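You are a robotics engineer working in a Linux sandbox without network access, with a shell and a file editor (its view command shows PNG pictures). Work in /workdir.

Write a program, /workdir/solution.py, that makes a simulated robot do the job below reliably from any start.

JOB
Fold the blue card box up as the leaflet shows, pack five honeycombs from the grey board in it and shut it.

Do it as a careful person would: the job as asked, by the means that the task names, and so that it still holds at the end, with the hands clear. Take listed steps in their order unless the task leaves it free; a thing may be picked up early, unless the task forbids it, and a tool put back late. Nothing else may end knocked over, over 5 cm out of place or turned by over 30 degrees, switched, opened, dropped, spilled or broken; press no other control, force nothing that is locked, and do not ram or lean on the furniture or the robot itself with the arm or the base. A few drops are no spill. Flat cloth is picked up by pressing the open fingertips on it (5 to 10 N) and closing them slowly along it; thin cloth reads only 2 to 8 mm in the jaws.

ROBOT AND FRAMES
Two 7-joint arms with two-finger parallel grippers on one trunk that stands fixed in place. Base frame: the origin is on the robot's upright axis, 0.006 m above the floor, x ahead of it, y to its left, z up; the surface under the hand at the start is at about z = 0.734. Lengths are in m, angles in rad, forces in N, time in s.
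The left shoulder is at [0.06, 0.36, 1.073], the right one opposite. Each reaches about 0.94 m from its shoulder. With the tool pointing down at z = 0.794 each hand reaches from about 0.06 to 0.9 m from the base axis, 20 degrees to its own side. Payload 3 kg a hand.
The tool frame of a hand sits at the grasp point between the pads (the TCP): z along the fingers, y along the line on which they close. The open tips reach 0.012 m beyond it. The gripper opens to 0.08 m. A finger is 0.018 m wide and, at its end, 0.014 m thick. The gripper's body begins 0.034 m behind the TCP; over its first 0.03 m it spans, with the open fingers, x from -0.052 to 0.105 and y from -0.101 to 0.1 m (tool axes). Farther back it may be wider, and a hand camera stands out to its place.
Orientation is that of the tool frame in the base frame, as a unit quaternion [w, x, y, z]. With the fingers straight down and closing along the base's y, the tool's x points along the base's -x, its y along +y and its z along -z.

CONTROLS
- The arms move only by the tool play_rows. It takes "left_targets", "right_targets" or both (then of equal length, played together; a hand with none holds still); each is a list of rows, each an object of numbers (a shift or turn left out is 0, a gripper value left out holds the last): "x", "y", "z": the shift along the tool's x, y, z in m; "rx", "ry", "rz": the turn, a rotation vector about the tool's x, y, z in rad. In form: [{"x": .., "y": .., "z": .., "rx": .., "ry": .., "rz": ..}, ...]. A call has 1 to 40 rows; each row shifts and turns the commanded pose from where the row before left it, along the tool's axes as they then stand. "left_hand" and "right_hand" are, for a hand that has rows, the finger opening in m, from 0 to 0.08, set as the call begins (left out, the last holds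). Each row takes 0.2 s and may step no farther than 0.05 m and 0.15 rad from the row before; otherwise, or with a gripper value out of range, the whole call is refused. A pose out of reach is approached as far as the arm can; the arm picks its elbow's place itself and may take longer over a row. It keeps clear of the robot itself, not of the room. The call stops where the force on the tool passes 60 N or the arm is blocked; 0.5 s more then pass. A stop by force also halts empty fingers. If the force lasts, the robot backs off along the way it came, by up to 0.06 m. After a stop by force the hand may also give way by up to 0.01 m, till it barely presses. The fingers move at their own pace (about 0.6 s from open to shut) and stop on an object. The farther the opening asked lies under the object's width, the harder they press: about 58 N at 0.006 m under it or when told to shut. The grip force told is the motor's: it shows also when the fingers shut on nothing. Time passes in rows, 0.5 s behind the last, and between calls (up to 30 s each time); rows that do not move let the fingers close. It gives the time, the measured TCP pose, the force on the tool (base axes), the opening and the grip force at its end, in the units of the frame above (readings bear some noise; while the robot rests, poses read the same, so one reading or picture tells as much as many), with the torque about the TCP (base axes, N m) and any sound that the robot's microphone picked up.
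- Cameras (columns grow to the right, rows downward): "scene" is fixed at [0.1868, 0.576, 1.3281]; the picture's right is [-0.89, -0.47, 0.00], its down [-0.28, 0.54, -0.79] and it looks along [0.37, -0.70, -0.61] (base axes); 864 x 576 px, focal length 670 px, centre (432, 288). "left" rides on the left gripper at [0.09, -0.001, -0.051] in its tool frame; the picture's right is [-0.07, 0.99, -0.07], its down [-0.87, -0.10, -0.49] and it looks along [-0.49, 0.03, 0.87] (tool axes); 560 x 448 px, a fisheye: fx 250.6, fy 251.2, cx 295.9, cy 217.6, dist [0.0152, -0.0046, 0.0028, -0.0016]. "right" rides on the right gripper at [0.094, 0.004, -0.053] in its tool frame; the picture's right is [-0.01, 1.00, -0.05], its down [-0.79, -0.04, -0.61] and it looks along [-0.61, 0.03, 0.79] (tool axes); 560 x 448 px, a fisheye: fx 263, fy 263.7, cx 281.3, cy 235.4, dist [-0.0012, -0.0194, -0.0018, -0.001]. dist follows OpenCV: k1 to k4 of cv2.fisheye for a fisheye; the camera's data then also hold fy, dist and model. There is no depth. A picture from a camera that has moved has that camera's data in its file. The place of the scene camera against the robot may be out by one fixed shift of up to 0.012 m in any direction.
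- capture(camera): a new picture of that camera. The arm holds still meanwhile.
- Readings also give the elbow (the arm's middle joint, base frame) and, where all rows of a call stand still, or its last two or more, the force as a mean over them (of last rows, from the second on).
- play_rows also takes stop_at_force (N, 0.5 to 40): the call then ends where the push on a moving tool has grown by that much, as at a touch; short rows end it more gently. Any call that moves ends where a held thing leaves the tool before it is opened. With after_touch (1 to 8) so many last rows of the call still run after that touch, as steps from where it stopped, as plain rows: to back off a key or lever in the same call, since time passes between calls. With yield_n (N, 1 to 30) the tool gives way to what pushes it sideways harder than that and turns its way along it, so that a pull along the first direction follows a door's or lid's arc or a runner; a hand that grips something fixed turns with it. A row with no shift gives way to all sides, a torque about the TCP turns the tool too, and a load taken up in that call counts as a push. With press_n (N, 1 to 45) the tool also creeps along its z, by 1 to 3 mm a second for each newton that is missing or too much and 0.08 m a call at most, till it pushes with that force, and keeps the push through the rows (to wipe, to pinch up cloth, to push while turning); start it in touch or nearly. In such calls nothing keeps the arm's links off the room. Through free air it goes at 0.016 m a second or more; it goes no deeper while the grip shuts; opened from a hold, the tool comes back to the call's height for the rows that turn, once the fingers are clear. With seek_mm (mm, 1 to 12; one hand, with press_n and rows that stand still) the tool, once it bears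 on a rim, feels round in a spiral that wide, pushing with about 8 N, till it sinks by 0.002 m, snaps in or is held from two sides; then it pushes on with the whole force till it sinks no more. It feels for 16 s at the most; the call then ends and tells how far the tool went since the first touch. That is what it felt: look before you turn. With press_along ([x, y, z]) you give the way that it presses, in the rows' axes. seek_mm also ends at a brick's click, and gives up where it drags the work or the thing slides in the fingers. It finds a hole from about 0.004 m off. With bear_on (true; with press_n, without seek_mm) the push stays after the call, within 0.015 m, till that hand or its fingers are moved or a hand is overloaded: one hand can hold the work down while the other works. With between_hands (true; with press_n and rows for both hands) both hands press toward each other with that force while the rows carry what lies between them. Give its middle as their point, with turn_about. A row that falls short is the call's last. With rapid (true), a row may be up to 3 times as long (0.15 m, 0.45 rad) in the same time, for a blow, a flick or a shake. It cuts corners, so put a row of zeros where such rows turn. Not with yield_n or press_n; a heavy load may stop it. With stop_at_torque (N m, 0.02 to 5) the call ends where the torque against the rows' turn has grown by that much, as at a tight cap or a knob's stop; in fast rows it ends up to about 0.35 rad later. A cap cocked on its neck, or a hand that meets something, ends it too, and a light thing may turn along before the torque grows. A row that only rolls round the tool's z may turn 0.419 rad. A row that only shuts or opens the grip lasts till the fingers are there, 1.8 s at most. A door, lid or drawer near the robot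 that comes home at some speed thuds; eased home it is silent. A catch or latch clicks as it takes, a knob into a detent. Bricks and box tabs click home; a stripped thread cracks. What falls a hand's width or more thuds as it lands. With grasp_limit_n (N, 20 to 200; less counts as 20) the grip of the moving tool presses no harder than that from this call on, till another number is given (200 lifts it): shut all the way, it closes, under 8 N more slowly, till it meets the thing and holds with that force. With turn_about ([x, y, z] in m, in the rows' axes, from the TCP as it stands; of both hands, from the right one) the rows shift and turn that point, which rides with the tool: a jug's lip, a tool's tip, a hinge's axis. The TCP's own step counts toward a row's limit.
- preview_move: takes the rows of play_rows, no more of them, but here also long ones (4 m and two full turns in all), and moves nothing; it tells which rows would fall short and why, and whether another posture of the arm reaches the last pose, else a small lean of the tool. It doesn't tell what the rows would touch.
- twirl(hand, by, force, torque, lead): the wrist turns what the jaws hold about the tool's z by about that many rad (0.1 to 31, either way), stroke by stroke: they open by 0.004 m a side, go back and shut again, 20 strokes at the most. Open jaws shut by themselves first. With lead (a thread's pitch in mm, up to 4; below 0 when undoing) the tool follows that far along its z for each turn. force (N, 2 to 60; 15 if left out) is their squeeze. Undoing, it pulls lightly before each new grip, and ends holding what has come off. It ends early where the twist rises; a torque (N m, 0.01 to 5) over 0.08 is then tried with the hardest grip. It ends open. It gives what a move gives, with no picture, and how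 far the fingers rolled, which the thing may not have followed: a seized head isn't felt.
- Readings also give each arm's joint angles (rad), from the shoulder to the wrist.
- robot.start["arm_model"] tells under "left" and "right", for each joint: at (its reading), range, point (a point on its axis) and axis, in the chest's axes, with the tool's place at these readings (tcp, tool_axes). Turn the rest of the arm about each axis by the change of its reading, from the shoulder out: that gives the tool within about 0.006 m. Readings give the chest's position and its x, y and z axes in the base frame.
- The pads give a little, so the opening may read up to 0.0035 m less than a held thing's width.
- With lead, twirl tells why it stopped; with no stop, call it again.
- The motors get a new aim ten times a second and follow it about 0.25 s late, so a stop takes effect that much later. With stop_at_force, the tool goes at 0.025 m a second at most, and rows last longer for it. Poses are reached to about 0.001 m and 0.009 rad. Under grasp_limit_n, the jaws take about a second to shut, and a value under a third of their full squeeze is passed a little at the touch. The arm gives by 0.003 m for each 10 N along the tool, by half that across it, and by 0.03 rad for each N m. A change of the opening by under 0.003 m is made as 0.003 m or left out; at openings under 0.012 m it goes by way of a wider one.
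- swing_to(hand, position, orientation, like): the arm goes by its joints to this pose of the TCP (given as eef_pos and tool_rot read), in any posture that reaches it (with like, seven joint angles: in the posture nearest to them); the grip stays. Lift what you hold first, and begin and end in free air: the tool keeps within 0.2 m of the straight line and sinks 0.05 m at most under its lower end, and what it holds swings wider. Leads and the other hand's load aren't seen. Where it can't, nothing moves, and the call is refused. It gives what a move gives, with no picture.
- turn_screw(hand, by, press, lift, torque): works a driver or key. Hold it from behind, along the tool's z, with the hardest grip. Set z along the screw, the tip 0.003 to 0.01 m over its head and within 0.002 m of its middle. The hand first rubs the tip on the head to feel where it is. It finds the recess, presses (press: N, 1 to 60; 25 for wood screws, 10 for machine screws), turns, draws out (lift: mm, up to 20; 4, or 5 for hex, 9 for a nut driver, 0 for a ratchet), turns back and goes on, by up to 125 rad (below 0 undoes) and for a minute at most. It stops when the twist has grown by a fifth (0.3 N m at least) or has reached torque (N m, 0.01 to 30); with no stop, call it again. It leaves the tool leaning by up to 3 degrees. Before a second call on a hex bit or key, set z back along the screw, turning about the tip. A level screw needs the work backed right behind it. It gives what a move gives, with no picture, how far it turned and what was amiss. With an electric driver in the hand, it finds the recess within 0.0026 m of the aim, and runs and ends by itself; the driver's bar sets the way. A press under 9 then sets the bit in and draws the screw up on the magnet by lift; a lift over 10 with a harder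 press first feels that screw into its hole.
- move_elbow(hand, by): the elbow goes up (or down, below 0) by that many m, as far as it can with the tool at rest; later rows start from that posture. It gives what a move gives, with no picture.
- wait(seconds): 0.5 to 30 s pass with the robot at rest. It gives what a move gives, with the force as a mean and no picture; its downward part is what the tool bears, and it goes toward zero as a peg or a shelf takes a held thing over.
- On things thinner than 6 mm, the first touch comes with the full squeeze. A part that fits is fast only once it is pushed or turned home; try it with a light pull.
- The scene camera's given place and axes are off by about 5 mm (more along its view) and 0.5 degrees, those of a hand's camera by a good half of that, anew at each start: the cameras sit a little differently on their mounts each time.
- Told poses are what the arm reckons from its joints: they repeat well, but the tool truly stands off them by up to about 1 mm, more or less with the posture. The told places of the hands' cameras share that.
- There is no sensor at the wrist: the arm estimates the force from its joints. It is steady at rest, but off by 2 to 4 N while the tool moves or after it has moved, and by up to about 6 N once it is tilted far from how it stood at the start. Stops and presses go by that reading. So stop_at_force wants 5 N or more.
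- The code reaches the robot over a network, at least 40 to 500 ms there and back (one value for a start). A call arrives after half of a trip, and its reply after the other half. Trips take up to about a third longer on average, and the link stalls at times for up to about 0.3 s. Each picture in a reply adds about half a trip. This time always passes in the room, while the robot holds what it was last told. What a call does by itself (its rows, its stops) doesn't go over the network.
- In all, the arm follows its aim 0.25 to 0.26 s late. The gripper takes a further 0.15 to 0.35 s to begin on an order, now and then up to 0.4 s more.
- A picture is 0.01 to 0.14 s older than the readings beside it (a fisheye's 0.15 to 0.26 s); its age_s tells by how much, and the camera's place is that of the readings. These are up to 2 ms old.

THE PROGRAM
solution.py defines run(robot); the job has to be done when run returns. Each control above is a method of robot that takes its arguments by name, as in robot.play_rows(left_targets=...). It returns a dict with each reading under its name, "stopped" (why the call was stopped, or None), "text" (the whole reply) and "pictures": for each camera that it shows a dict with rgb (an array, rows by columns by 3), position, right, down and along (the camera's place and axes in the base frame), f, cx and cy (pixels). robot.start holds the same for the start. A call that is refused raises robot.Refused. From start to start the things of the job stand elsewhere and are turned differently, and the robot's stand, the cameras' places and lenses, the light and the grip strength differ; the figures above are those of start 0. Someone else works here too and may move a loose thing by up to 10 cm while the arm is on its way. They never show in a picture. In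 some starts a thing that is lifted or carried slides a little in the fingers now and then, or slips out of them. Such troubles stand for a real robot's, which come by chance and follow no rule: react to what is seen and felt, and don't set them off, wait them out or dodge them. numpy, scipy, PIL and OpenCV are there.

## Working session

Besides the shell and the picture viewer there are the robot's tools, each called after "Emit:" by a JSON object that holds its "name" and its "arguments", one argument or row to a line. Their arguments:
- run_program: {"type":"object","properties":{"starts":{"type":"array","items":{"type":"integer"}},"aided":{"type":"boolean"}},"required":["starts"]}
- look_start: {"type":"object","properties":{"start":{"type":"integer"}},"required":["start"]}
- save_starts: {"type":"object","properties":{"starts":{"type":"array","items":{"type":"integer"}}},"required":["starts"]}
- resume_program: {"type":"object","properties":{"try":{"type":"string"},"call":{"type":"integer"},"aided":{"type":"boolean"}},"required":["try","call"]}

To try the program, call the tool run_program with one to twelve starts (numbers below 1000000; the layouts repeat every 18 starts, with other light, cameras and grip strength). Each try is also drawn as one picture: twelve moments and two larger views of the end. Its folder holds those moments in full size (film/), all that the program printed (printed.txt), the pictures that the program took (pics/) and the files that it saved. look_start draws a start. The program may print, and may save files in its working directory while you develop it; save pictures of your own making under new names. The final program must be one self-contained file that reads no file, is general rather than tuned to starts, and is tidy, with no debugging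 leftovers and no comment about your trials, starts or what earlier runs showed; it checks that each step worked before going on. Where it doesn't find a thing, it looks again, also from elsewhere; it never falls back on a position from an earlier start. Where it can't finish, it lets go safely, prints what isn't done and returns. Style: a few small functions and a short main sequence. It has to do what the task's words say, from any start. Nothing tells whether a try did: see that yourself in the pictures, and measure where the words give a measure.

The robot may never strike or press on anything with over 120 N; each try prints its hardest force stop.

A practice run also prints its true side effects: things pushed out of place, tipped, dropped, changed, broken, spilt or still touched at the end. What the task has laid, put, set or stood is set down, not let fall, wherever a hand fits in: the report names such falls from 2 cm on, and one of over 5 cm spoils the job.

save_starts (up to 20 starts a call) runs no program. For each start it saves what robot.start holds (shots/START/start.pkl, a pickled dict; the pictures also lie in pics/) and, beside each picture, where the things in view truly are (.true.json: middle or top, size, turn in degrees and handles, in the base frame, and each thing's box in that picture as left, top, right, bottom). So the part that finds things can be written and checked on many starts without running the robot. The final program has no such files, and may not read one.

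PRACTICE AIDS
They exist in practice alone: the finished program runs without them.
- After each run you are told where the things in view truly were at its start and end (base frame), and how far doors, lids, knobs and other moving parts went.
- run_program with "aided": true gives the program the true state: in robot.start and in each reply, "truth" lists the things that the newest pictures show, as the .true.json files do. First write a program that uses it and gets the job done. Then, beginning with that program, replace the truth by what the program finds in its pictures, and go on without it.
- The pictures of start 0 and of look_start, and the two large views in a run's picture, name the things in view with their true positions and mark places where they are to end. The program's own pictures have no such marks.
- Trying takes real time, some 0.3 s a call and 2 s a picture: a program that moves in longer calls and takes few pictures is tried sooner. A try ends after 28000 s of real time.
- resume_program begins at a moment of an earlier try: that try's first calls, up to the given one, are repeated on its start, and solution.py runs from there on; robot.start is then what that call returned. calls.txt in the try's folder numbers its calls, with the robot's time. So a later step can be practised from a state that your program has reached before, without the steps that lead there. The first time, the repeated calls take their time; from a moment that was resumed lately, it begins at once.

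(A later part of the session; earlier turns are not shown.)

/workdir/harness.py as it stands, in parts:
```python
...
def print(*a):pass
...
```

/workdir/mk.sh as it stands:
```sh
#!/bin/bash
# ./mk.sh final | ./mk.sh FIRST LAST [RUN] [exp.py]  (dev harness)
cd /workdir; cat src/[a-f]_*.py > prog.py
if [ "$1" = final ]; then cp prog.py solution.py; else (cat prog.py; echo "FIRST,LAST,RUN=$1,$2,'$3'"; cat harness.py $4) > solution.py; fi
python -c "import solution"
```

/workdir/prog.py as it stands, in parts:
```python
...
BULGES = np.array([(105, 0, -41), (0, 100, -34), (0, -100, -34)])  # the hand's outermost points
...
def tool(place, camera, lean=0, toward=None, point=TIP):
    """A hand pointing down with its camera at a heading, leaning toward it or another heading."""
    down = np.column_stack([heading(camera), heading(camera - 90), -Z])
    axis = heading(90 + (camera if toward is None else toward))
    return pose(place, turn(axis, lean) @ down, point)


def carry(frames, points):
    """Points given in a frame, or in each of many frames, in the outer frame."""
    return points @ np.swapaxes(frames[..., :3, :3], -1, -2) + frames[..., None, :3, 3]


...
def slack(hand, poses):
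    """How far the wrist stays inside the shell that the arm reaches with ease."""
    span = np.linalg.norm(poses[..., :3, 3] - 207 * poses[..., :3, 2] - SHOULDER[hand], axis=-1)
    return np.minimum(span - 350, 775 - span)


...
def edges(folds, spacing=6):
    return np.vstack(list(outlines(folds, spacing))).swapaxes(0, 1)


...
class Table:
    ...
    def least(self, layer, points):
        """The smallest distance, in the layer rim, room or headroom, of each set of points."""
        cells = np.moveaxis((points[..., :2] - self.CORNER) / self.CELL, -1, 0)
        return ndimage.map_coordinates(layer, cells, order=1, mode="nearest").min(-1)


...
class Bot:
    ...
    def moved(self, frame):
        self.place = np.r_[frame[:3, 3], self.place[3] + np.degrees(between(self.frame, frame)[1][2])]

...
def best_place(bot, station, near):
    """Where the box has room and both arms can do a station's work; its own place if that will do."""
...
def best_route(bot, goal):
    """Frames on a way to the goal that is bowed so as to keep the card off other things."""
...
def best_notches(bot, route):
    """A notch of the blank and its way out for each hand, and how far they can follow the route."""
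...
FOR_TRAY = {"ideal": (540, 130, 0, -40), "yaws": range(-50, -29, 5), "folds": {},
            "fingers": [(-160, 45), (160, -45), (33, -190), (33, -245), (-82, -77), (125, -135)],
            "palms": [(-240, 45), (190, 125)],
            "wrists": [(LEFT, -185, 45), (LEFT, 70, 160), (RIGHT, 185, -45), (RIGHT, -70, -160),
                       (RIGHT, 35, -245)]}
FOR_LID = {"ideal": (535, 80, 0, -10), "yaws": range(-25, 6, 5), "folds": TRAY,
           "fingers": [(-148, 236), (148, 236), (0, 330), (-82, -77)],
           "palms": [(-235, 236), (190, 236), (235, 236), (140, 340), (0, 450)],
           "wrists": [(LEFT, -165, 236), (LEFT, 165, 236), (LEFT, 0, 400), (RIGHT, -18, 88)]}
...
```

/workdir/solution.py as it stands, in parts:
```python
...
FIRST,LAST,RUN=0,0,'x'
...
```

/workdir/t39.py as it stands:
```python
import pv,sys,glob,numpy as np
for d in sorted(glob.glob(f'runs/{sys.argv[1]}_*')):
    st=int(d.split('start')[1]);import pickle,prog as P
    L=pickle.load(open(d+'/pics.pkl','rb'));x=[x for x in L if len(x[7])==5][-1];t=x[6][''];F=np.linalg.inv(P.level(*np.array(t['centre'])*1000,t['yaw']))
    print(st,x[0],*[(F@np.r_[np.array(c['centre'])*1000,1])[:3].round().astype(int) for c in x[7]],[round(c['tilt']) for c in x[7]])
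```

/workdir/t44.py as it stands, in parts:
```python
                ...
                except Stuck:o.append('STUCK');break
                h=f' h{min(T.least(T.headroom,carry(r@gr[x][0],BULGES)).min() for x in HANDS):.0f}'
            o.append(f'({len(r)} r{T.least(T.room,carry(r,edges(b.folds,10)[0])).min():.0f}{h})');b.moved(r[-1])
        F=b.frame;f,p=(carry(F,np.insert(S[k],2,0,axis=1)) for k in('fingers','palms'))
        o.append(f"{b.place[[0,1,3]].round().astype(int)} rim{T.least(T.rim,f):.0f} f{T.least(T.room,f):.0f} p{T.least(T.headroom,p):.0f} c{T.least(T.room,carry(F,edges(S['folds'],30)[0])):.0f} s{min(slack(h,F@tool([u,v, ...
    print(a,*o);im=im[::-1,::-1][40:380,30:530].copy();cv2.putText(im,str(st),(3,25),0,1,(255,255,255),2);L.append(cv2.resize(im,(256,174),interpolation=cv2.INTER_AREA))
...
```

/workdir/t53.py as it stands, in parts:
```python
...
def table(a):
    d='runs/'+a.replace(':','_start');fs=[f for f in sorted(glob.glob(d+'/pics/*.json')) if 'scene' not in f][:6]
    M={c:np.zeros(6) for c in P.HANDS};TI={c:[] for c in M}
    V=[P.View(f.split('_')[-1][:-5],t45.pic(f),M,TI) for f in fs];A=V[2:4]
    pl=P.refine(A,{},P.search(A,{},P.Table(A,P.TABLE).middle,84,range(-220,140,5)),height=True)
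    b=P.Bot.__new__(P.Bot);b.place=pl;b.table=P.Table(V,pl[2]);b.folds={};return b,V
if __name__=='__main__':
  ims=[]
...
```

```bash
cd /workdir; ./mk.sh 14 15 072:147; cat > t58.py <<'EOF'
"planner, all legs: RUN:START.."
import t53,sys,numpy as np
from prog import *
from multiprocessing import Pool
def one(a):
    b,V=t53.table(a);T=b.table;o=[]
    for S in FOR_TRAY,FOR_LID:
        b.folds=dict(S['folds'])
        for k in range(8):
            g=best_place(b,S,12)
            if g is b.place:break
            r=best_route(b,g);h=''
            if not b.folds:
                try:gr,r=best_notches(b,r)
                except Stuck:o.append('STUCK');break
                h=f' h{min(T.least(T.headroom,carry(r@gr[x][0],BULGES)).min() for x in HANDS):.0f}'
            o.append(f'({len(r)} r{T.least(T.room,carry(r,edges(b.folds,10)[0])).min():.0f}{h})');b.moved(r[-1])
        F=b.frame;f,p=(carry(F,np.insert(S[k],2,0,axis=1)) for k in('fingers','palms'))
        o.append(f"{b.place[[0,1,3]].round().astype(int)} rim{T.least(T.rim,f):.0f} f{T.least(T.room,f):.0f} p{T.least(T.headroom,p):.0f} c{T.least(T.room,carry(F,edges(S['folds'],30)[0])):.0f} s{min(slack(h,F@tool([u,v,0],0)) for h,u,v in S['wrists']):.0f} |")
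    return ' '.join([a[4:],str(int(a[4:])%18),*o])
if __name__=='__main__':print('\n'.join(Pool(2).map(one,sys.argv[1:])))
EOF
python t58.py 072:{144,145,146,147,150,152,153,154,155,159,160,161} 069:{129,130,133,135,138,139} 065:{113,122,123}
```

```text
144 0 (41 r12 h247) [540 130 -40] rim51 f139 p205 c153 s44 | (41 r191) [540  80 -10] rim28 f220 p280 c192 s29 |
145 1 (41 r31 h145) [540 130 -40] rim43 f160 p149 c124 s42 | (41 r121) [540  80 -10] rim36 f188 p104 c200 s27 |
146 2 (21 r27 h95) (41 r37 h171) [550 140 -40] rim56 f30 p155 c43 s47 | (41 r69) [540  80 -10] rim25 f133 p162 c70 s24 |
147 3 (22 r38 h91) (41 r31 h187) [510 290 -45] rim90 f32 p67 c38 s30 | (41 r24) [430 200 -25] rim68 f132 p56 c24 s10 |
150 6 (31 r45 h24) (41 r33 h178) [520 160 -40] rim163 f36 p49 c34 s21 | (41 r33) [540  90 -10] rim227 f78 p17 c93 s29 |
152 8 (41 r26 h213) [560 130 -40] rim25 f58 p200 c65 s60 | (41 r35) [570  60 -10] rim20 f168 p179 c35 s47 |
153 9 (41 r38 h99) [510 240 -45] rim39 f33 p156 c40 s22 | (41 r32) [460 160 -25] rim48 f157 p90 c32 s27 |
154 10 (41 r48 h227) [540 130 -40] rim163 f71 p50 c48 s46 | (41 r48) [530  80 -10] rim144 f127 p61 c121 s21 |
155 11 (41 r44 h165) [540 130 -40] rim143 f88 p68 c58 s40 | (41 r52) [540  80 -10] rim175 f108 p23 c136 s25 |
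159 15 (41 r16 h183) [480 320 -45] rim95 f83 p72 c23 s12 | (41 r16) [450 170 -25] rim109 f82 p12 c27 s21 |
160 16 (41 r18 h77) [520 140 -40] rim152 f34 p103 c62 s23 | (41 r87) [540  80 -10] rim157 f103 p38 c100 s28 |
161 17 (41 r42 h101) [540 130 -40] rim68 f41 p135 c54 s43 | (41 r91) [540  80 -10] rim111 f133 p88 c91 s27 |
129 3 (22 r32 h96) (41 r32 h194) [510 280 -45] rim87 f31 p81 c42 s31 | (41 r24) [430 200 -25] rim68 f140 p62 c24 s9 |
130 4 (29 r86 h100) (41 r163 h163) [540 130 -40] rim58 f180 p97 c167 s44 | (41 r173) [540  80 -10] rim21 f257 p208 c224 s29 |
133 7 (41 r24 h164) [540 130 -40] rim53 f43 p175 c54 s44 | (41 r73) [540  80 -10] rim31 f161 p206 c73 s28 |
135 9 (41 r29 h89) [510 240 -45] rim39 f31 p150 c35 s22 | (41 r30) [460 160 -25] rim46 f151 p85 c30 s27 |
138 12 (26 r42 h91) (41 r75 h231) [540 130 -40] rim51 f136 p162 c149 s40 | (41 r177) [540  80 -10] rim30 f235 p160 c184 s24 |
139 13 (19 r13 h25) (41 r92 h211) [540 130 -40] rim69 f157 p216 c220 s42 | (41 r260) [540  80 -10] rim40 f261 p318 c260 s27 |
113 5 (41 r11 h236) [540 170 -40] rim153 f37 p74 c31 s38 | (41 r33) [540  80 -10] rim196 f65 p28 c35 s28 |
122 14 (41 r15 h105) [530 130 -40] rim178 f73 p82 c35 s29 | (41 r27) [490  20 -20] rim172 f95 p16 c45 s25 |
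123 15 (41 r-2 h169) [510 220 -40] rim132 f20 p78 c16 s6 | (41 r8) [450 160 -25] rim112 f82 p12 c27 s18 |
```

Emit:
{"name": "resume_program", "arguments": {
  "try": "072_start147",
  "call": 424,
  "aided": true
}}

```text
start 147: the program ran to its end; ended at 1156 s after 74 calls; force stops 0; side effects: none; picture: runs/077_start147/film.png
truly, at the start (base frame, m): blue card box middle [0.395, 0.293, 0.738], turned 9.0 degrees; honeycomb middle [0.647, -0.04, 0.765], turned -89.0 degrees; blue card box inside top [0.395, 0.294, 0.74], turned 9.0 degrees; honeycomb middle [0.628, 0.027, 0.765], turned -176.0 degrees; honeycomb middle [0.478, 0.017, 0.765], turned -140.0 degrees; honeycomb middle [0.5, -0.035, 0.765], turned -83.0 degrees; honeycomb middle [0.567, -0.013, 0.765], turned 64.0 degrees; grey board middle [0.562, 0.003, 0.747], turned 94.0 degrees; blue card box right side middle [0.498, 0.31, 0.738], turned to 0.0 degrees (shut 90.0, open 0.0); blue card box right front ear middle [0.514, 0.209, 0.738], turned to -0.0 degrees (shut 90.0, open 0.0); blue card box right back ear middle [0.481, 0.407, 0.738], turned to 0.0 degrees (shut 90.0, open 0.0); blue card box front wall middle [0.411, 0.195, 0.738], turned to -0.0 degrees (shut 90.0, open 0.0); blue card box wall top middle [0.415, 0.169, 0.738], turned to -0.0 degrees (shut 90.0, open 0.0); blue card box back wall middle [0.379, 0.391, 0.738], turned to -0.0 degrees (shut 90.0, open 0.0); blue card box inner wall middle [0.419, 0.144, 0.738], turned to 0.0 degrees (shut 90.0, open 0.0); blue card box right lid wing middle [0.456, 0.501, 0.738], turned to 0.0 degrees (shut 90.0, open 0.0)
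truly, at the end (base frame, m): blue card box wall top middle [0.402, 0.128, 0.783], turned to 89.1 degrees (shut 90.0, open 0.0); grey board middle [0.562, 0.003, 0.747], turned 94.0 degrees; blue card box front wall middle [0.4, 0.125, 0.761], turned to 89.3 degrees (shut 90.0, open 0.0); blue card box lid flap middle [0.405, 0.136, 0.765], turned to 86.6 degrees (shut 90.0, open 0.0); blue card box inner wall middle [0.403, 0.132, 0.761], turned to 90.0 degrees (shut 90.0, open 0.0); blue card box right lid wing middle [0.502, 0.17, 0.766], turned to 94.0 degrees (shut 90.0, open 0.0); blue card box right side middle [0.505, 0.164, 0.761], turned to 89.7 degrees (shut 90.0, open 0.0); blue card box lid middle [0.433, 0.203, 0.783], turned to 93.0 degrees (shut 90.0, open 0.0); blue card box back wall middle [0.461, 0.268, 0.761], turned to 87.2 degrees (shut 90.0, open 0.0); blue card box left lid wing middle [0.362, 0.23, 0.766], turned to 94.0 degrees (shut 90.0, open 0.0); blue card box left side middle [0.355, 0.228, 0.761], turned to 89.8 degrees (shut 90.0, open 0.0); box leaflet middle [0.893, 0.417, 0.869], turned -86.0 degrees
truly, parts that move: blue card box right side turns from 90 (shut) to 0 (open) degrees: 0 at the start, 0 to 89.7 on the way, 89.7 at the end; blue card box right front ear turns from 90 (shut) to 0 (open) degrees: -0 at the start, -0 to -0 on the way, -0 at the end; blue card box right back ear turns from 90 (shut) to 0 (open) degrees: 0 at the start, 0 to 90.2 on the way, 89.4 at the end; blue card box front wall turns from 90 (shut) to 0 (open) degrees: -0 at the start, -0 to 89.4 on the way, 89.3 at the end; blue card box wall top turns from 90 (shut) to 0 (open) degrees: -0 at the start, -0 to 89.2 on the way, 89.1 at the end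; blue card box back wall turns from 90 (shut) to 0 (open) degrees: -0 at the start, -0 to 90.5 on the way, 87.2 at the end; blue card box inner wall turns from 90 (shut) to 0 (open) degrees: 0 at the start, 0 to 90 on the way, 90 at the end; blue card box right lid wing turns from 90 (shut) to 0 (open) degrees: 0 at the start, 0 to 94.1 on the way, 94 at the end
```

```bash
cd /workdir && cat runs/077*/dev.txt | cut -c1-200; python t39.py 077; python pv.py 077 147 0 200 | grep -E "set_free|move_comb|touch" | cut -c1-80 | head -24
```

```text
14 pack call 35 t 1066 err [-1.1  0.9  0. ] -2.5 RW=94 clr 106 wrist l7 34
   drag 45 to [430. 200. 736. -25.] err [-0.5 -1.3  0. ] 0.0
15 shut call 71 t 1156 err [ 1.6 -1.4  0. ] 0.2 BW=87 FLAP=87 LID=93 clr 27 hand edge 58
147 66 [ 1  7 11] [-29  42  11] [30 44 11] [ 30 -34  21] [-27 -30  11] [0, 0, 0, 90, 0]
1 998 set_free:431  r [-26.8 -32.9   7.9] F[ 0  0 -1] w43 IW=90 FW=89 WT=89 LS=9
2 1000 touch:387 S r [-27.2 -32.2   3.3] F[-1  0 -1] w43 
3 1002 set_free:435  r [-26.6 -33.5  62.7] F[ 0  1 -1] w49 
19 1033 move_comb:848  r [  24.6 -128.1   57.5] F[-2  0 -1] w31 
20 1038 touch:387 S r [  24.6 -128.2    0.3] F[ 0 -1  0] w31 
21 1039 move_comb:854  r [  24.7 -128.     5.1] F[ 1 -1 -2] w31 
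22 1042 move_comb:855  r [  24.6 -128.     5. ] F[ 0 -1 -2] w17 
23 1044 move_comb:857  r [ 29.1 -30.1  61.9] F[ 0 -1 -2] w17 
24 1049 touch:387 S r [ 29.  -29.6   8. ] F[ 0  1 -1] w17 
25 1051 set_free:431  r [ 29.  -29.5   8. ] F[ 0  0 -1] w24 
26 1053 touch:387 S r [ 29.1 -29.    3.3] F[ 0  0 -1] w24 
27 1055 set_free:435  r [ 28.6 -29.6  62.4] F[ 1  0 -1] w29 
61 1135 touch:387 S l [44.9 98.2 35.1] F[-1  0  0] w0 
```

```bash
cd /workdir && ./mk.sh final && rm -rf src_078 && cp -r src src_078; awk 'length>105' solution.py; wc -l solution.py
```

```text
1005 solution.py
```

Emit:
{"name": "run_program", "arguments": {
  "starts": [162,165,166,167,168,169,171,174,175,176,177,178]
}}

```text
start 162: the program ran to its end; ended at 1117 s after 448 calls; force stops 0; side effects: none; picture: runs/078_start162/film.png
truly, at the start (base frame, m): blue card box middle [0.515, 0.005, 0.735], turned -15.0 degrees; honeycomb middle [0.504, -0.368, 0.761], turned 69.0 degrees; blue card box inside top [0.515, 0.007, 0.736], turned -15.0 degrees; honeycomb middle [0.582, -0.25, 0.761], turned -99.0 degrees; honeycomb middle [0.511, -0.232, 0.761], turned 166.0 degrees; honeycomb middle [0.585, -0.38, 0.761], turned -52.0 degrees; honeycomb middle [0.544, -0.289, 0.761], turned -133.0 degrees; blue card box front wall middle [0.489, -0.091, 0.735], turned to -0.0 degrees (shut 90.0, open 0.0); blue card box left side middle [0.414, 0.033, 0.735], turned to 0.0 degrees (shut 90.0, open 0.0); grey board middle [0.547, -0.299, 0.743], turned 167.0 degrees; blue card box wall top middle [0.482, -0.116, 0.735], turned to -0.0 degrees (shut 90.0, open 0.0); blue card box left front ear middle [0.388, -0.066, 0.735], turned to -0.0 degrees (shut 90.0, open 0.0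); blue card box inner wall middle [0.475, -0.14, 0.735], turned to 0.0 degrees (shut 90.0, open 0.0); blue card box back wall middle [0.541, 0.101, 0.735], turned to -0.0 degrees (shut 90.0, open 0.0); blue card box right side middle [0.615, -0.022, 0.735], turned to 0.0 degrees (shut 90.0, open 0.0); blue card box left back ear middle [0.441, 0.128, 0.735], turned to 0.0 degrees (shut 90.0, open 0.0)
truly, at the end (base frame, m): blue card box wall top middle [0.522, 0.001, 0.78], turned to 86.0 degrees (shut 90.0, open 0.0); blue card box front wall middle [0.522, -0.002, 0.758], turned to 89.4 degrees (shut 90.0, open 0.0); blue card box lid flap middle [0.524, 0.009, 0.763], turned to 87.2 degrees (shut 90.0, open 0.0); blue card box inner wall middle [0.523, 0.005, 0.758], turned to 93.1 degrees (shut 90.0, open 0.0); blue card box lid middle [0.534, 0.081, 0.781], turned to 92.3 degrees (shut 90.0, open 0.0); blue card box back wall middle [0.545, 0.151, 0.758], turned to 87.2 degrees (shut 90.0, open 0.0); blue card box right side middle [0.614, 0.062, 0.758], turned to 89.5 degrees (shut 90.0, open 0.0); blue card box left side middle [0.452, 0.086, 0.758], turned to 89.1 degrees (shut 90.0, open 0.0); grey board middle [0.547, -0.299, 0.743], turned 167.0 degrees
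truly, parts that move: blue card box front wall turns from 90 (shut) to 0 (open) degrees: -0 at the start, -0 to 95.3 on the way, 89.4 at the end; blue card box left side turns from 90 (shut) to 0 (open) degrees: 0 at the start, 0 to 146.2 on the way, 89.1 at the end; blue card box wall top turns from 90 (shut) to 0 (open) degrees: -0 at the start, -0 to 98 on the way, 86 at the end; blue card box left front ear turns from 90 (shut) to 0 (open) degrees: -0 at the start, -27.9 to 133.8 on the way, 89.6 at the end; blue card box inner wall turns from 90 (shut) to 0 (open) degrees: 0 at the start, 0 to 109.5 on the way, 93.1 at the end; blue card box back wall turns from 90 (shut) to 0 (open) degrees: -0 at the start, -0.4 to 90.6 on the way, 87.2 at the end; blue card box right side turns from 90 (shut) to 0 (open) degrees: 0 at the start, 0 to 145.2 on the way, 89.5 at the end; blue card box left back ear turns from 90 (shut) to 0 (open) degrees: 0 at the start, -27.9 to 151.4 on the way, 89.3 at the end
The box is folded, packed and shut.

start 165: the program ran to its end; ended at 1479 s after 579 calls; force stops 3, the hardest at 60 N; side effects: none; picture: runs/078_start165/film.png
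truly, at the start (base frame, m): blue card box middle [0.395, 0.293, 0.738], turned 9.0 degrees; honeycomb middle [0.647, -0.04, 0.765], turned -89.0 degrees; blue card box inside top [0.395, 0.294, 0.74], turned 9.0 degrees; honeycomb middle [0.628, 0.027, 0.765], turned -176.0 degrees; honeycomb middle [0.478, 0.017, 0.765], turned -140.0 degrees; honeycomb middle [0.5, -0.035, 0.765], turned -83.0 degrees; honeycomb middle [0.567, -0.013, 0.765], turned 64.0 degrees; grey board middle [0.562, 0.003, 0.747], turned 94.0 degrees; blue card box front wall middle [0.411, 0.195, 0.738], turned to -0.0 degrees (shut 90.0, open 0.0); blue card box right front ear middle [0.514, 0.209, 0.738], turned to -0.0 degrees (shut 90.0, open 0.0); blue card box right side middle [0.498, 0.31, 0.738], turned to 0.0 degrees (shut 90.0, open 0.0); blue card box wall top middle [0.415, 0.169, 0.738], turned to -0.0 degrees (shut 90.0, open 0.0); blue card box inner wall middle [0.419, 0.144, 0.738], turned to 0.0 degrees (shut 90.0, open 0.0); blue card box left front ear middle [0.309, 0.175, 0.738], turned to -0.0 degrees (shut 90.0, open 0.0); blue card box back wall middle [0.379, 0.391, 0.738], turned to -0.0 degrees (shut 90.0, open 0.0); blue card box left side middle [0.292, 0.276, 0.738], turned to 0.0 degrees (shut 90.0, open 0.0)
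truly, at the end (base frame, m): blue card box middle [0.445, 0.178, 0.738], turned -21.0 degrees; blue card box wall top middle [0.419, 0.109, 0.784], turned to 86.5 degrees (shut 90.0, open 0.0); grey board middle [0.562, 0.003, 0.747], turned 94.0 degrees; blue card box front wall middle [0.418, 0.106, 0.761], turned to 89.4 degrees (shut 90.0, open 0.0); blue card box inner wall middle [0.42, 0.113, 0.762], turned to 92.6 degrees (shut 90.0, open 0.0); blue card box lid flap middle [0.422, 0.117, 0.762], turned to 85.8 degrees (shut 90.0, open 0.0); blue card box right side middle [0.521, 0.149, 0.761], turned to 90.1 degrees (shut 90.0, open 0.0); blue card box right lid wing middle [0.518, 0.155, 0.765], turned to 94.1 degrees (shut 90.0, open 0.0); blue card box lid middle [0.448, 0.185, 0.782], turned to 93.8 degrees (shut 90.0, open 0.0); blue card box back wall middle [0.473, 0.25, 0.761], turned to 87.3 degrees (shut 90.0, open 0.0); blue card box left lid wing middle [0.375, 0.21, 0.765], turned to 91.6 degrees (shut 90.0, open 0.0); blue card box left side middle [0.369, 0.207, 0.761], turned to 89.4 degrees (shut 90.0, open 0.0); box leaflet middle [0.893, 0.417, 0.869], turned -86.0 degrees
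truly, parts that move: blue card box front wall turns from 90 (shut) to 0 (open) degrees: -0 at the start, -0 to 94.9 on the way, 89.4 at the end; blue card box right front ear turns from 90 (shut) to 0 (open) degrees: -0 at the start, -23 to 132.4 on the way, 89.6 at the end; blue card box right side turns from 90 (shut) to 0 (open) degrees: 0 at the start, 0 to 144.3 on the way, 90.1 at the end; blue card box wall top turns from 90 (shut) to 0 (open) degrees: -0 at the start, -0 to 99.3 on the way, 86.5 at the end; blue card box inner wall turns from 90 (shut) to 0 (open) degrees: 0 at the start, 0 to 108.3 on the way, 92.6 at the end; blue card box left front ear turns from 90 (shut) to 0 (open) degrees: -0 at the start, -26.6 to 133.4 on the way, 89.6 at the end; blue card box back wall turns from 90 (shut) to 0 (open) degrees: -0 at the start, -0.1 to 90.6 on the way, 87.3 at the end; blue card box left side turns from 90 (shut) to 0 (open) degrees: 0 at the start, 0 to 145.6 on the way, 89.4 at the end
Mishap: stopped in row 10 (right hand): the force on the tool changed by as much as was asked; the commanded pose now lies on the row's line, as far along as the tool got
Mishap: stopped in row 1 (right hand): the force on the tool passed its limit at 60 N (the readings are from after the stop); the commanded pose is now the measured one
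Mishap: stopped in row 1 (right hand): the force on the tool passed its limit at 60 N (the readings are from after the stop); the commanded pose is now the measured one
Mishap: stopped in row 1 (right hand): the force on the tool passed its limit at 60 N (the readings are from after the stop); the commanded pose is now the measured one
The box is folded, packed and shut.

start 166: the program ran to its end; ended at 1177 s after 473 calls; force stops 0; side effects: none; picture: runs/078_start166/film.png
truly, at the start (base frame, m): blue card box middle [0.573, -0.001, 0.736], turned 28.0 degrees; honeycomb middle [0.355, -0.406, 0.762], turned -58.0 degrees; blue card box inside top [0.572, 0.001, 0.737], turned 28.0 degrees; honeycomb middle [0.486, -0.268, 0.762], turned 77.0 degrees; honeycomb middle [0.434, -0.337, 0.762], turned 179.0 degrees; honeycomb middle [0.335, -0.356, 0.762], turned -44.0 degrees; honeycomb middle [0.519, -0.343, 0.762], turned -54.0 degrees; blue card box left side middle [0.481, -0.049, 0.736], turned to 0.0 degrees (shut 90.0, open 0.0); blue card box left back ear middle [0.435, 0.039, 0.736], turned to 0.0 degrees (shut 90.0, open 0.0); grey board middle [0.423, -0.339, 0.744], turned -65.0 degrees; blue card box left front ear middle [0.528, -0.139, 0.736], turned to -0.0 degrees (shut 90.0, open 0.0); blue card box left lid wing middle [0.399, 0.129, 0.736], turned to 0.0 degrees (shut 90.0, open 0.0); blue card box back wall middle [0.527, 0.087, 0.736], turned to -0.0 degrees (shut 90.0, open 0.0); blue card box front wall middle [0.619, -0.089, 0.736], turned to -0.0 degrees (shut 90.0, open 0.0); blue card box lid middle [0.483, 0.171, 0.736], turned to 0.0 degrees (shut 90.0, open 0.0); blue card box wall top middle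 [0.631, -0.111, 0.736], turned to -0.0 degrees (shut 90.0, open 0.0)
truly, at the end (base frame, m): blue card box middle [0.535, 0.073, 0.736], turned -9.0 degrees; blue card box wall top middle [0.524, 0.0, 0.781], turned to 85.8 degrees (shut 90.0, open 0.0); blue card box front wall middle [0.523, -0.003, 0.759], turned to 89.4 degrees (shut 90.0, open 0.0); blue card box inner wall middle [0.524, 0.004, 0.759], turned to 93.3 degrees (shut 90.0, open 0.0); blue card box lid flap middle [0.525, 0.008, 0.761], turned to 86.2 degrees (shut 90.0, open 0.0); blue card box lid middle [0.536, 0.08, 0.78], turned to 93.4 degrees (shut 90.0, open 0.0); blue card box back wall middle [0.547, 0.149, 0.759], turned to 87.2 degrees (shut 90.0, open 0.0); blue card box right side middle [0.616, 0.06, 0.759], turned to 89.8 degrees (shut 90.0, open 0.0); blue card box left side middle [0.454, 0.086, 0.759], turned to 89.3 degrees (shut 90.0, open 0.0); grey board middle [0.423, -0.339, 0.744], turned -65.0 degrees; box leaflet middle [0.935, -0.149, 0.867], turned -93.0 degrees
truly, parts that move: blue card box left side turns from 90 (shut) to 0 (open) degrees: 0 at the start, 0 to 143.2 on the way, 89.3 at the end; blue card box left back ear turns from 90 (shut) to 0 (open) degrees: 0 at the start, -20.1 to 151.5 on the way, 89.3 at the end; blue card box left front ear turns from 90 (shut) to 0 (open) degrees: -0 at the start, -20.1 to 131.5 on the way, 89.6 at the end; blue card box left lid wing turns from 90 (shut) to 0 (open) degrees: 0 at the start, 0 to 157.6 on the way, 93.3 at the end; blue card box back wall turns from 90 (shut) to 0 (open) degrees: -0 at the start, -0.1 to 90.6 on the way, 87.2 at the end; blue card box front wall turns from 90 (shut) to 0 (open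) degrees: -0 at the start, -0 to 96 on the way, 89.4 at the end; blue card box lid turns from 90 (shut) to 0 (open) degrees: 0 at the start, -3.4 to 93.4 on the way, 93.4 at the end; blue card box wall top turns from 90 (shut) to 0 (open) degrees: -0 at the start, -0 to 99.4 on the way, 85.8 at the end
Mishap: the fingers came down on something
The box is folded, packed and shut.

start 167: the program ran to its end; ended at 1038 s after 445 calls; force stops 0; side effects: none; picture: runs/078_start167/film.png
truly, at the start (base frame, m): blue card box middle [0.485, 0.137, 0.736], turned -53.0 degrees; honeycomb middle [0.464, -0.134, 0.763], turned -85.0 degrees; blue card box inside top [0.486, 0.138, 0.737], turned -53.0 degrees; honeycomb middle [0.501, -0.078, 0.763], turned 9.0 degrees; honeycomb middle [0.491, -0.228, 0.763], turned 23.0 degrees; honeycomb middle [0.572, -0.122, 0.763], turned -167.0 degrees; honeycomb middle [0.422, -0.186, 0.763], turned -81.0 degrees; blue card box right side middle [0.548, 0.055, 0.736], turned to 0.0 degrees (shut 90.0, open 0.0); blue card box back wall middle [0.564, 0.198, 0.736], turned to -0.0 degrees (shut 90.0, open 0.0); blue card box right back ear middle [0.626, 0.115, 0.736], turned to 0.0 degrees (shut 90.0, open 0.0); grey board middle [0.491, -0.142, 0.744], turned -36.0 degrees; blue card box front wall middle [0.406, 0.077, 0.736], turned to -0.0 degrees (shut 90.0, open 0.0); blue card box left side middle [0.422, 0.22, 0.736], turned to 0.0 degrees (shut 90.0, open 0.0); blue card box right front ear middle [0.467, -0.007, 0.736], turned to -0.0 degrees (shut 90.0, open 0.0); blue card box left back ear middle [0.5, 0.28, 0.736], turned to 0.0 degrees (shut 90.0, open 0.0); blue card box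 wall top middle [0.386, 0.061, 0.736], turned to -0.0 degrees (shut 90.0, open 0.0)
truly, at the end (base frame, m): blue card box middle [0.537, 0.068, 0.736], turned -10.0 degrees; blue card box wall top middle [0.525, -0.005, 0.781], turned to 88.4 degrees (shut 90.0, open 0.0); grey board middle [0.492, -0.142, 0.744], turned -36.0 degrees; blue card box front wall middle [0.524, -0.008, 0.758], turned to 89.3 degrees (shut 90.0, open 0.0); blue card box lid flap middle [0.526, 0.003, 0.762], turned to 86.4 degrees (shut 90.0, open 0.0); blue card box inner wall middle [0.526, -0.001, 0.759], turned to 90.7 degrees (shut 90.0, open 0.0); blue card box lid middle [0.539, 0.075, 0.78], turned to 93.1 degrees (shut 90.0, open 0.0); blue card box back wall middle [0.551, 0.144, 0.758], turned to 87.2 degrees (shut 90.0, open 0.0); blue card box right side middle [0.618, 0.054, 0.758], turned to 89.9 degrees (shut 90.0, open 0.0); blue card box left lid wing middle [0.464, 0.085, 0.763], turned to 94.4 degrees (shut 90.0, open 0.0); blue card box left side middle [0.457, 0.082, 0.758], turned to 89.6 degrees (shut 90.0, open 0.0); box leaflet middle [0.943, 0.141, 0.867], turned -88.0 degrees
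truly, parts that move: blue card box right side turns from 90 (shut) to 0 (open) degrees: 0 at the start, 0 to 145.3 on the way, 89.9 at the end; blue card box back wall turns from 90 (shut) to 0 (open) degrees: -0 at the start, -0.1 to 90.5 on the way, 87.2 at the end; blue card box right back ear turns from 90 (shut) to 0 (open) degrees: 0 at the start, -25.9 to 152 on the way, 89.4 at the end; blue card box front wall turns from 90 (shut) to 0 (open) degrees: -0 at the start, -0 to 94.8 on the way, 89.3 at the end; blue card box left side turns from 90 (shut) to 0 (open) degrees: 0 at the start, 0 to 148 on the way, 89.6 at the end; blue card box right front ear turns from 90 (shut) to 0 (open) degrees: -0 at the start, -25.9 to 137 on the way, 89.6 at the end; blue card box left back ear turns from 90 (shut) to 0 (open) degrees: 0 at the start, -34 to 151.7 on the way, 89.4 at the end; blue card box wall top turns from 90 (shut) to 0 (open) degrees: -0 at the start, -0 to 99.5 on the way, 88.4 at the end
The box is folded, packed and shut.

start 168: the program ran to its end; ended at 1142 s after 486 calls; force stops 0; side effects: none; picture: runs/078_start168/film.png
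truly, at the start (base frame, m): blue card box middle [0.462, 0.156, 0.736], turned 47.0 degrees; honeycomb middle [0.429, -0.228, 0.763], turned 73.0 degrees; blue card box inside top [0.461, 0.157, 0.737], turned 47.0 degrees; honeycomb middle [0.456, -0.114, 0.763], turned -36.0 degrees; honeycomb middle [0.453, -0.171, 0.763], turned -73.0 degrees; honeycomb middle [0.507, -0.223, 0.763], turned 71.0 degrees; honeycomb middle [0.381, -0.114, 0.763], turned 97.0 degrees; blue card box right front ear middle [0.608, 0.162, 0.736], turned to -0.0 degrees (shut 90.0, open 0.0); grey board middle [0.444, -0.165, 0.744], turned 9.0 degrees; blue card box right side middle [0.534, 0.232, 0.736], turned to 0.0 degrees (shut 90.0, open 0.0); blue card box front wall middle [0.534, 0.088, 0.736], turned to -0.0 degrees (shut 90.0, open 0.0); blue card box wall top middle [0.553, 0.07, 0.736], turned to -0.0 degrees (shut 90.0, open 0.0); blue card box inner wall middle [0.572, 0.052, 0.736], turned to 0.0 degrees (shut 90.0, open 0.0); blue card box right back ear middle [0.462, 0.299, 0.736], turned to 0.0 degrees (shut 90.0, open 0.0); box leaflet middle [0.901, 0.066, 0.867], turned -81.0 degrees; blue card box back wall middle [0.39, 0.224, 0.736], turned to -0.0 degrees (shut 90.0, open 0.0)
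truly, at the end (base frame, m): blue card box middle [0.53, 0.091, 0.736], turned -8.0 degrees; blue card box wall top middle [0.52, 0.018, 0.781], turned to 88.5 degrees (shut 90.0, open 0.0); blue card box front wall middle [0.519, 0.015, 0.758], turned to 89.3 degrees (shut 90.0, open 0.0); blue card box lid flap middle [0.521, 0.026, 0.763], turned to 86.8 degrees (shut 90.0, open 0.0); blue card box inner wall middle [0.52, 0.022, 0.759], turned to 90.6 degrees (shut 90.0, open 0.0); grey board middle [0.444, -0.165, 0.744], turned 9.0 degrees; blue card box lid middle [0.531, 0.098, 0.781], turned to 92.6 degrees (shut 90.0, open 0.0); blue card box back wall middle [0.541, 0.168, 0.758], turned to 87.2 degrees (shut 90.0, open 0.0); blue card box left back ear middle [0.485, 0.171, 0.758], turned to 89.3 degrees (shut 90.0, open 0.0); blue card box right side middle [0.611, 0.079, 0.758], turned to 89.5 degrees (shut 90.0, open 0.0); blue card box left lid wing middle [0.455, 0.106, 0.764], turned to 92.9 degrees (shut 90.0, open 0.0); blue card box left side middle [0.449, 0.102, 0.758], turned to 89.1 degrees (shut 90.0, open 0.0); box leaflet middle [0.902, 0.066, 0.867], turned -82.0 degrees
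truly, parts that move: blue card box right front ear turns from 90 (shut) to 0 (open) degrees: -0 at the start, -25.2 to 133.1 on the way, 89.6 at the end; blue card box right side turns from 90 (shut) to 0 (open) degrees: 0 at the start, 0 to 145.1 on the way, 89.5 at the end; blue card box front wall turns from 90 (shut) to 0 (open) degrees: -0 at the start, -0 to 93.7 on the way, 89.3 at the end; blue card box wall top turns from 90 (shut) to 0 (open) degrees: -0 at the start, -0 to 99.6 on the way, 88.5 at the end; blue card box inner wall turns from 90 (shut) to 0 (open) degrees: 0 at the start, 0 to 109.4 on the way, 90.6 at the end; blue card box right back ear turns from 90 (shut) to 0 (open) degrees: 0 at the start, -25.1 to 150.6 on the way, 89.3 at the end; blue card box back wall turns from 90 (shut) to 0 (open) degrees: -0 at the start, -0.2 to 90.5 on the way, 87.2 at the end; blue card box right lid wing turns from 90 (shut) to 0 (open) degrees: 0 at the start, 0 to 155.5 on the way, 92 at the end
Mishap: the finger came down on the card, not beside it
The box is folded, packed and shut.

start 169: the program ran to its end; ended at 1124 s after 462 calls; force stops 0; side effects: none; picture: runs/078_start169/film.png
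truly, at the start (base frame, m): blue card box middle [0.548, 0.087, 0.738], turned -98.0 degrees; honeycomb middle [0.594, -0.185, 0.764], turned -106.0 degrees; blue card box inside top [0.549, 0.087, 0.74], turned -98.0 degrees; honeycomb middle [0.64, -0.232, 0.764], turned -148.0 degrees; honeycomb middle [0.591, -0.26, 0.764], turned -140.0 degrees; honeycomb middle [0.563, -0.137, 0.764], turned -118.0 degrees; honeycomb middle [0.626, -0.103, 0.764], turned -133.0 degrees; grey board middle [0.617, -0.178, 0.745], turned -171.0 degrees; blue card box front wall middle [0.449, 0.101, 0.738], turned to -0.0 degrees (shut 90.0, open 0.0); blue card box wall top middle [0.424, 0.104, 0.738], turned to -0.0 degrees (shut 90.0, open 0.0); blue card box inner wall middle [0.399, 0.108, 0.738], turned to 0.0 degrees (shut 90.0, open 0.0); blue card box right front ear middle [0.433, -0.002, 0.738], turned to -0.0 degrees (shut 90.0, open 0.0); blue card box right side middle [0.534, -0.016, 0.738], turned to 0.0 degrees (shut 90.0, open 0.0); blue card box left front ear middle [0.461, 0.204, 0.738], turned to -0.0 degrees (shut 90.0, open 0.0); blue card box left side middle [0.562, 0.19, 0.738], turned to 0.0 degrees (shut 90.0, open 0.0); blue card box back wall middle [0.646, 0.074, 0.738], turned to -0.0 degrees (shut 90.0, open 0.0)
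truly, at the end (base frame, m): blue card box middle [0.536, 0.069, 0.738], turned -8.0 degrees; blue card box wall top middle [0.526, -0.004, 0.783], turned to 88.9 degrees (shut 90.0, open 0.0); blue card box front wall middle [0.525, -0.007, 0.761], turned to 89.3 degrees (shut 90.0, open 0.0); blue card box lid flap middle [0.527, 0.005, 0.765], turned to 86.8 degrees (shut 90.0, open 0.0); blue card box inner wall middle [0.526, 0.0, 0.761], turned to 90.1 degrees (shut 90.0, open 0.0); grey board middle [0.618, -0.178, 0.745], turned -171.0 degrees; blue card box lid middle [0.537, 0.076, 0.783], turned to 92.7 degrees (shut 90.0, open 0.0); blue card box back wall middle [0.548, 0.146, 0.761], turned to 87.2 degrees (shut 90.0, open 0.0); blue card box right side middle [0.617, 0.057, 0.761], turned to 89.3 degrees (shut 90.0, open 0.0); blue card box left side middle [0.456, 0.081, 0.761], turned to 90.0 degrees (shut 90.0, open 0.0)
truly, parts that move: blue card box front wall turns from 90 (shut) to 0 (open) degrees: -0 at the start, -0 to 97 on the way, 89.3 at the end; blue card box wall top turns from 90 (shut) to 0 (open) degrees: -0 at the start, -0 to 99.3 on the way, 88.9 at the end; blue card box inner wall turns from 90 (shut) to 0 (open) degrees: 0 at the start, 0 to 109.3 on the way, 90.1 at the end; blue card box right front ear turns from 90 (shut) to 0 (open) degrees: -0 at the start, -24.8 to 135.2 on the way, 89.6 at the end; blue card box right side turns from 90 (shut) to 0 (open) degrees: 0 at the start, 0 to 144.9 on the way, 89.3 at the end; blue card box left front ear turns from 90 (shut) to 0 (open) degrees: -0 at the start, -45.4 to 137.1 on the way, 89.6 at the end; blue card box left side turns from 90 (shut) to 0 (open) degrees: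 0 at the start, 0 to 150.8 on the way, 90 at the end; blue card box back wall turns from 90 (shut) to 0 (open) degrees: -0 at the start, -0.1 to 90.6 on the way, 87.2 at the end
Mishap: no honeycomb is between the fingers
The box is folded, packed and shut.

start 171: the program ran to its end; ended at 1223 s after 447 calls; force stops 0; side effects: none; picture: runs/078_start171/film.png
truly, at the start (base frame, m): blue card box middle [0.51, 0.278, 0.743], turned -75.0 degrees; honeycomb middle [0.582, -0.042, 0.767], turned 155.0 degrees; blue card box inside top [0.511, 0.278, 0.745], turned -75.0 degrees; honeycomb middle [0.444, -0.069, 0.767], turned 62.0 degrees; honeycomb middle [0.485, -0.12, 0.767], turned -80.0 degrees; honeycomb middle [0.511, -0.043, 0.767], turned 165.0 degrees; honeycomb middle [0.561, 0.006, 0.767], turned 97.0 degrees; blue card box back wall middle [0.605, 0.304, 0.743], turned to -0.0 degrees (shut 90.0, open 0.0); blue card box right side middle [0.538, 0.177, 0.743], turned to 0.0 degrees (shut 90.0, open 0.0); blue card box front wall middle [0.414, 0.251, 0.743], turned to -0.0 degrees (shut 90.0, open 0.0); blue card box left side middle [0.482, 0.378, 0.743], turned to 0.0 degrees (shut 90.0, open 0.0); blue card box right back ear middle [0.633, 0.204, 0.743], turned to 0.0 degrees (shut 90.0, open 0.0); blue card box wall top middle [0.389, 0.244, 0.743], turned to -0.0 degrees (shut 90.0, open 0.0); blue card box left back ear middle [0.577, 0.404, 0.743], turned to 0.0 degrees (shut 90.0, open 0.0); blue card box right front ear middle [0.439, 0.15, 0.743], turned to -0.0 degrees (shut 90.0, open 0.0); blue card box left front ear middle [0.384, 0.351, 0.743], turned to -0.0 degrees (shut 90.0, open 0.0)
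truly, at the end (base frame, m): blue card box wall top middle [0.454, 0.079, 0.788], turned to 91.4 degrees (shut 90.0, open 0.0); grey board middle [0.526, -0.057, 0.75], turned 134.0 degrees; blue card box front wall middle [0.453, 0.076, 0.766], turned to 89.4 degrees (shut 90.0, open 0.0); blue card box inner wall middle [0.456, 0.082, 0.766], turned to 87.7 degrees (shut 90.0, open 0.0); blue card box lid flap middle [0.457, 0.086, 0.768], turned to 86.7 degrees (shut 90.0, open 0.0); blue card box lid middle [0.483, 0.154, 0.787], turned to 93.1 degrees (shut 90.0, open 0.0); blue card box right side middle [0.557, 0.119, 0.766], turned to 89.5 degrees (shut 90.0, open 0.0); blue card box back wall middle [0.508, 0.22, 0.766], turned to 87.9 degrees (shut 90.0, open 0.0); blue card box left lid wing middle [0.411, 0.178, 0.77], turned to 94.2 degrees (shut 90.0, open 0.0); blue card box left side middle [0.404, 0.177, 0.766], turned to 89.7 degrees (shut 90.0, open 0.0)
truly, parts that move: blue card box back wall turns from 90 (shut) to 0 (open) degrees: -0 at the start, -0.1 to 90.6 on the way, 87.9 at the end; blue card box right side turns from 90 (shut) to 0 (open) degrees: 0 at the start, 0 to 146.1 on the way, 89.5 at the end; blue card box front wall turns from 90 (shut) to 0 (open) degrees: -0 at the start, -0 to 97.4 on the way, 89.4 at the end; blue card box left side turns from 90 (shut) to 0 (open) degrees: 0 at the start, 0 to 148.5 on the way, 89.7 at the end; blue card box right back ear turns from 90 (shut) to 0 (open) degrees: 0 at the start, -27.9 to 150.5 on the way, 89.4 at the end; blue card box wall top turns from 90 (shut) to 0 (open) degrees: -0 at the start, -0 to 98.5 on the way, 91.4 at the end; blue card box left back ear turns from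 90 (shut) to 0 (open) degrees: 0 at the start, -36.3 to 151.8 on the way, 89.6 at the end; blue card box right front ear turns from 90 (shut) to 0 (open) degrees: -0 at the start, -27.9 to 136 on the way, 89.6 at the end
The box is folded, packed and shut.

start 174: the program ran to its end; ended at 1258 s after 460 calls; force stops 1, the hardest at 60 N; side effects: none; picture: runs/078_start174/film.png
truly, at the start (base frame, m): blue card box middle [0.539, 0.004, 0.749], turned -115.0 degrees; honeycomb middle [0.541, -0.218, 0.775], turned -80.0 degrees; blue card box inside top [0.54, 0.003, 0.75], turned -115.0 degrees; honeycomb middle [0.614, -0.287, 0.775], turned -58.0 degrees; honeycomb middle [0.494, -0.35, 0.775], turned -166.0 degrees; honeycomb middle [0.505, -0.298, 0.775], turned -133.0 degrees; honeycomb middle [0.459, -0.284, 0.775], turned 2.0 degrees; blue card box wall top middle [0.426, 0.058, 0.749], turned to -0.0 degrees (shut 90.0, open 0.0); blue card box inner wall middle [0.403, 0.068, 0.749], turned to 0.0 degrees (shut 90.0, open 0.0); blue card box front wall middle [0.449, 0.046, 0.749], turned to -0.0 degrees (shut 90.0, open 0.0); blue card box right front ear middle [0.402, -0.046, 0.749], turned to -0.0 degrees (shut 90.0, open 0.0); blue card box left front ear middle [0.492, 0.141, 0.749], turned to -0.0 degrees (shut 90.0, open 0.0); blue card box right side middle [0.494, -0.09, 0.749], turned to 0.0 degrees (shut 90.0, open 0.0); grey board middle [0.531, -0.29, 0.756], turned 125.0 degrees; blue card box left side middle [0.584, 0.098, 0.749], turned to 0.0 degrees (shut 90.0, open 0.0); blue card box back wall middle [0.629, -0.039, 0.749], turned to -0.0 degrees (shut 90.0, open 0.0)
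truly, at the end (base frame, m): blue card box middle [0.539, 0.073, 0.749], turned -10.0 degrees; blue card box wall top middle [0.527, 0.0, 0.794], turned to 90.9 degrees (shut 90.0, open 0.0); blue card box front wall middle [0.526, -0.003, 0.771], turned to 89.4 degrees (shut 90.0, open 0.0); blue card box lid flap middle [0.528, 0.008, 0.774], turned to 87.7 degrees (shut 90.0, open 0.0); blue card box inner wall middle [0.528, 0.004, 0.771], turned to 88.2 degrees (shut 90.0, open 0.0); blue card box lid middle [0.54, 0.079, 0.793], turned to 92.1 degrees (shut 90.0, open 0.0); blue card box back wall middle [0.552, 0.149, 0.771], turned to 88.5 degrees (shut 90.0, open 0.0); blue card box right side middle [0.62, 0.059, 0.771], turned to 89.4 degrees (shut 90.0, open 0.0); blue card box left side middle [0.459, 0.086, 0.771], turned to 89.8 degrees (shut 90.0, open 0.0); grey board middle [0.532, -0.29, 0.756], turned 125.0 degrees
truly, parts that move: blue card box wall top turns from 90 (shut) to 0 (open) degrees: -0 at the start, -0 to 98.8 on the way, 90.9 at the end; blue card box inner wall turns from 90 (shut) to 0 (open) degrees: 0 at the start, 0 to 109.2 on the way, 88.2 at the end; blue card box front wall turns from 90 (shut) to 0 (open) degrees: -0 at the start, -0 to 96.5 on the way, 89.4 at the end; blue card box right front ear turns from 90 (shut) to 0 (open) degrees: -0 at the start, -26.1 to 132.8 on the way, 89.6 at the end; blue card box left front ear turns from 90 (shut) to 0 (open) degrees: -0 at the start, -35.6 to 134.3 on the way, 89.6 at the end; blue card box right side turns from 90 (shut) to 0 (open) degrees: 0 at the start, 0 to 145.4 on the way, 89.4 at the end; blue card box left side turns from 90 (shut) to 0 (open) degrees: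 0 at the start, 0 to 148.3 on the way, 89.8 at the end; blue card box back wall turns from 90 (shut) to 0 (open) degrees: -0 at the start, -0.1 to 90.5 on the way, 88.5 at the end
Mishap: stopped in row 2 (right hand): the force on the tool passed its limit at 60 N (the readings are from after the stop); the commanded pose is now the measured one
The box is folded, packed and shut.

start 175: the program ran to its end; ended at 1118 s after 458 calls; force stops 0; side effects: none; picture: runs/078_start175/film.png
truly, at the start (base frame, m): blue card box middle [0.506, -0.126, 0.743], turned -140.0 degrees; honeycomb middle [0.42, -0.413, 0.769], turned 78.0 degrees; blue card box inside top [0.507, -0.127, 0.745], turned -140.0 degrees; honeycomb middle [0.413, -0.332, 0.769], turned -133.0 degrees; honeycomb middle [0.372, -0.286, 0.769], turned 105.0 degrees; honeycomb middle [0.504, -0.358, 0.769], turned 15.0 degrees; honeycomb middle [0.331, -0.322, 0.769], turned -27.0 degrees; grey board middle [0.403, -0.346, 0.751], turned -127.0 degrees; blue card box left front ear middle [0.521, 0.019, 0.743], turned to -0.0 degrees (shut 90.0, open 0.0); blue card box left side middle [0.586, -0.059, 0.743], turned to 0.0 degrees (shut 90.0, open 0.0); blue card box front wall middle [0.443, -0.049, 0.743], turned to -0.0 degrees (shut 90.0, open 0.0); blue card box right lid wing middle [0.558, -0.337, 0.743], turned to 0.0 degrees (shut 90.0, open 0.0); blue card box wall top middle [0.426, -0.029, 0.743], turned to -0.0 degrees (shut 90.0, open 0.0); blue card box inner wall middle [0.41, -0.009, 0.743], turned to 0.0 degrees (shut 90.0, open 0.0); blue card box left back ear middle [0.649, -0.135, 0.743], turned to 0.0 degrees (shut 90.0, open 0.0);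 blue card box right back ear middle [0.488, -0.268, 0.743], turned to 0.0 degrees (shut 90.0, open 0.0)
truly, at the end (base frame, m): blue card box middle [0.534, 0.071, 0.743], turned -9.0 degrees; blue card box wall top middle [0.523, -0.002, 0.789], turned to 90.1 degrees (shut 90.0, open 0.0); blue card box front wall middle [0.522, -0.005, 0.766], turned to 89.3 degrees (shut 90.0, open 0.0); blue card box lid flap middle [0.524, 0.006, 0.77], turned to 86.6 degrees (shut 90.0, open 0.0); blue card box inner wall middle [0.523, 0.002, 0.766], turned to 89.0 degrees (shut 90.0, open 0.0); blue card box lid middle [0.535, 0.078, 0.788], turned to 92.9 degrees (shut 90.0, open 0.0); blue card box back wall middle [0.546, 0.148, 0.766], turned to 87.2 degrees (shut 90.0, open 0.0); blue card box right side middle [0.615, 0.058, 0.766], turned to 89.2 degrees (shut 90.0, open 0.0); blue card box left side middle [0.453, 0.083, 0.766], turned to 89.5 degrees (shut 90.0, open 0.0); grey board middle [0.403, -0.346, 0.751], turned -127.0 degrees
truly, parts that move: blue card box left front ear turns from 90 (shut) to 0 (open) degrees: -0 at the start, -32.7 to 135.9 on the way, 89.6 at the end; blue card box left side turns from 90 (shut) to 0 (open) degrees: 0 at the start, 0 to 147.7 on the way, 89.5 at the end; blue card box front wall turns from 90 (shut) to 0 (open) degrees: -0 at the start, -0 to 96.5 on the way, 89.3 at the end; blue card box right lid wing turns from 90 (shut) to 0 (open) degrees: 0 at the start, 0 to 156.1 on the way, 92.3 at the end; blue card box wall top turns from 90 (shut) to 0 (open) degrees: -0 at the start, -0 to 99.1 on the way, 90.1 at the end; blue card box inner wall turns from 90 (shut) to 0 (open) degrees: 0 at the start, 0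 to 109 on the way, 89 at the end; blue card box left back ear turns from 90 (shut) to 0 (open) degrees: 0 at the start, -32.7 to 151.8 on the way, 89.4 at the end; blue card box right back ear turns from 90 (shut) to 0 (open) degrees: 0 at the start, -23.5 to 149.8 on the way, 89.3 at the end
The box is folded, packed and shut.

start 176: the program ran to its end; ended at 1243 s after 510 calls; force stops 1, the hardest at 60 N; side effects: none; picture: runs/078_start176/film.png
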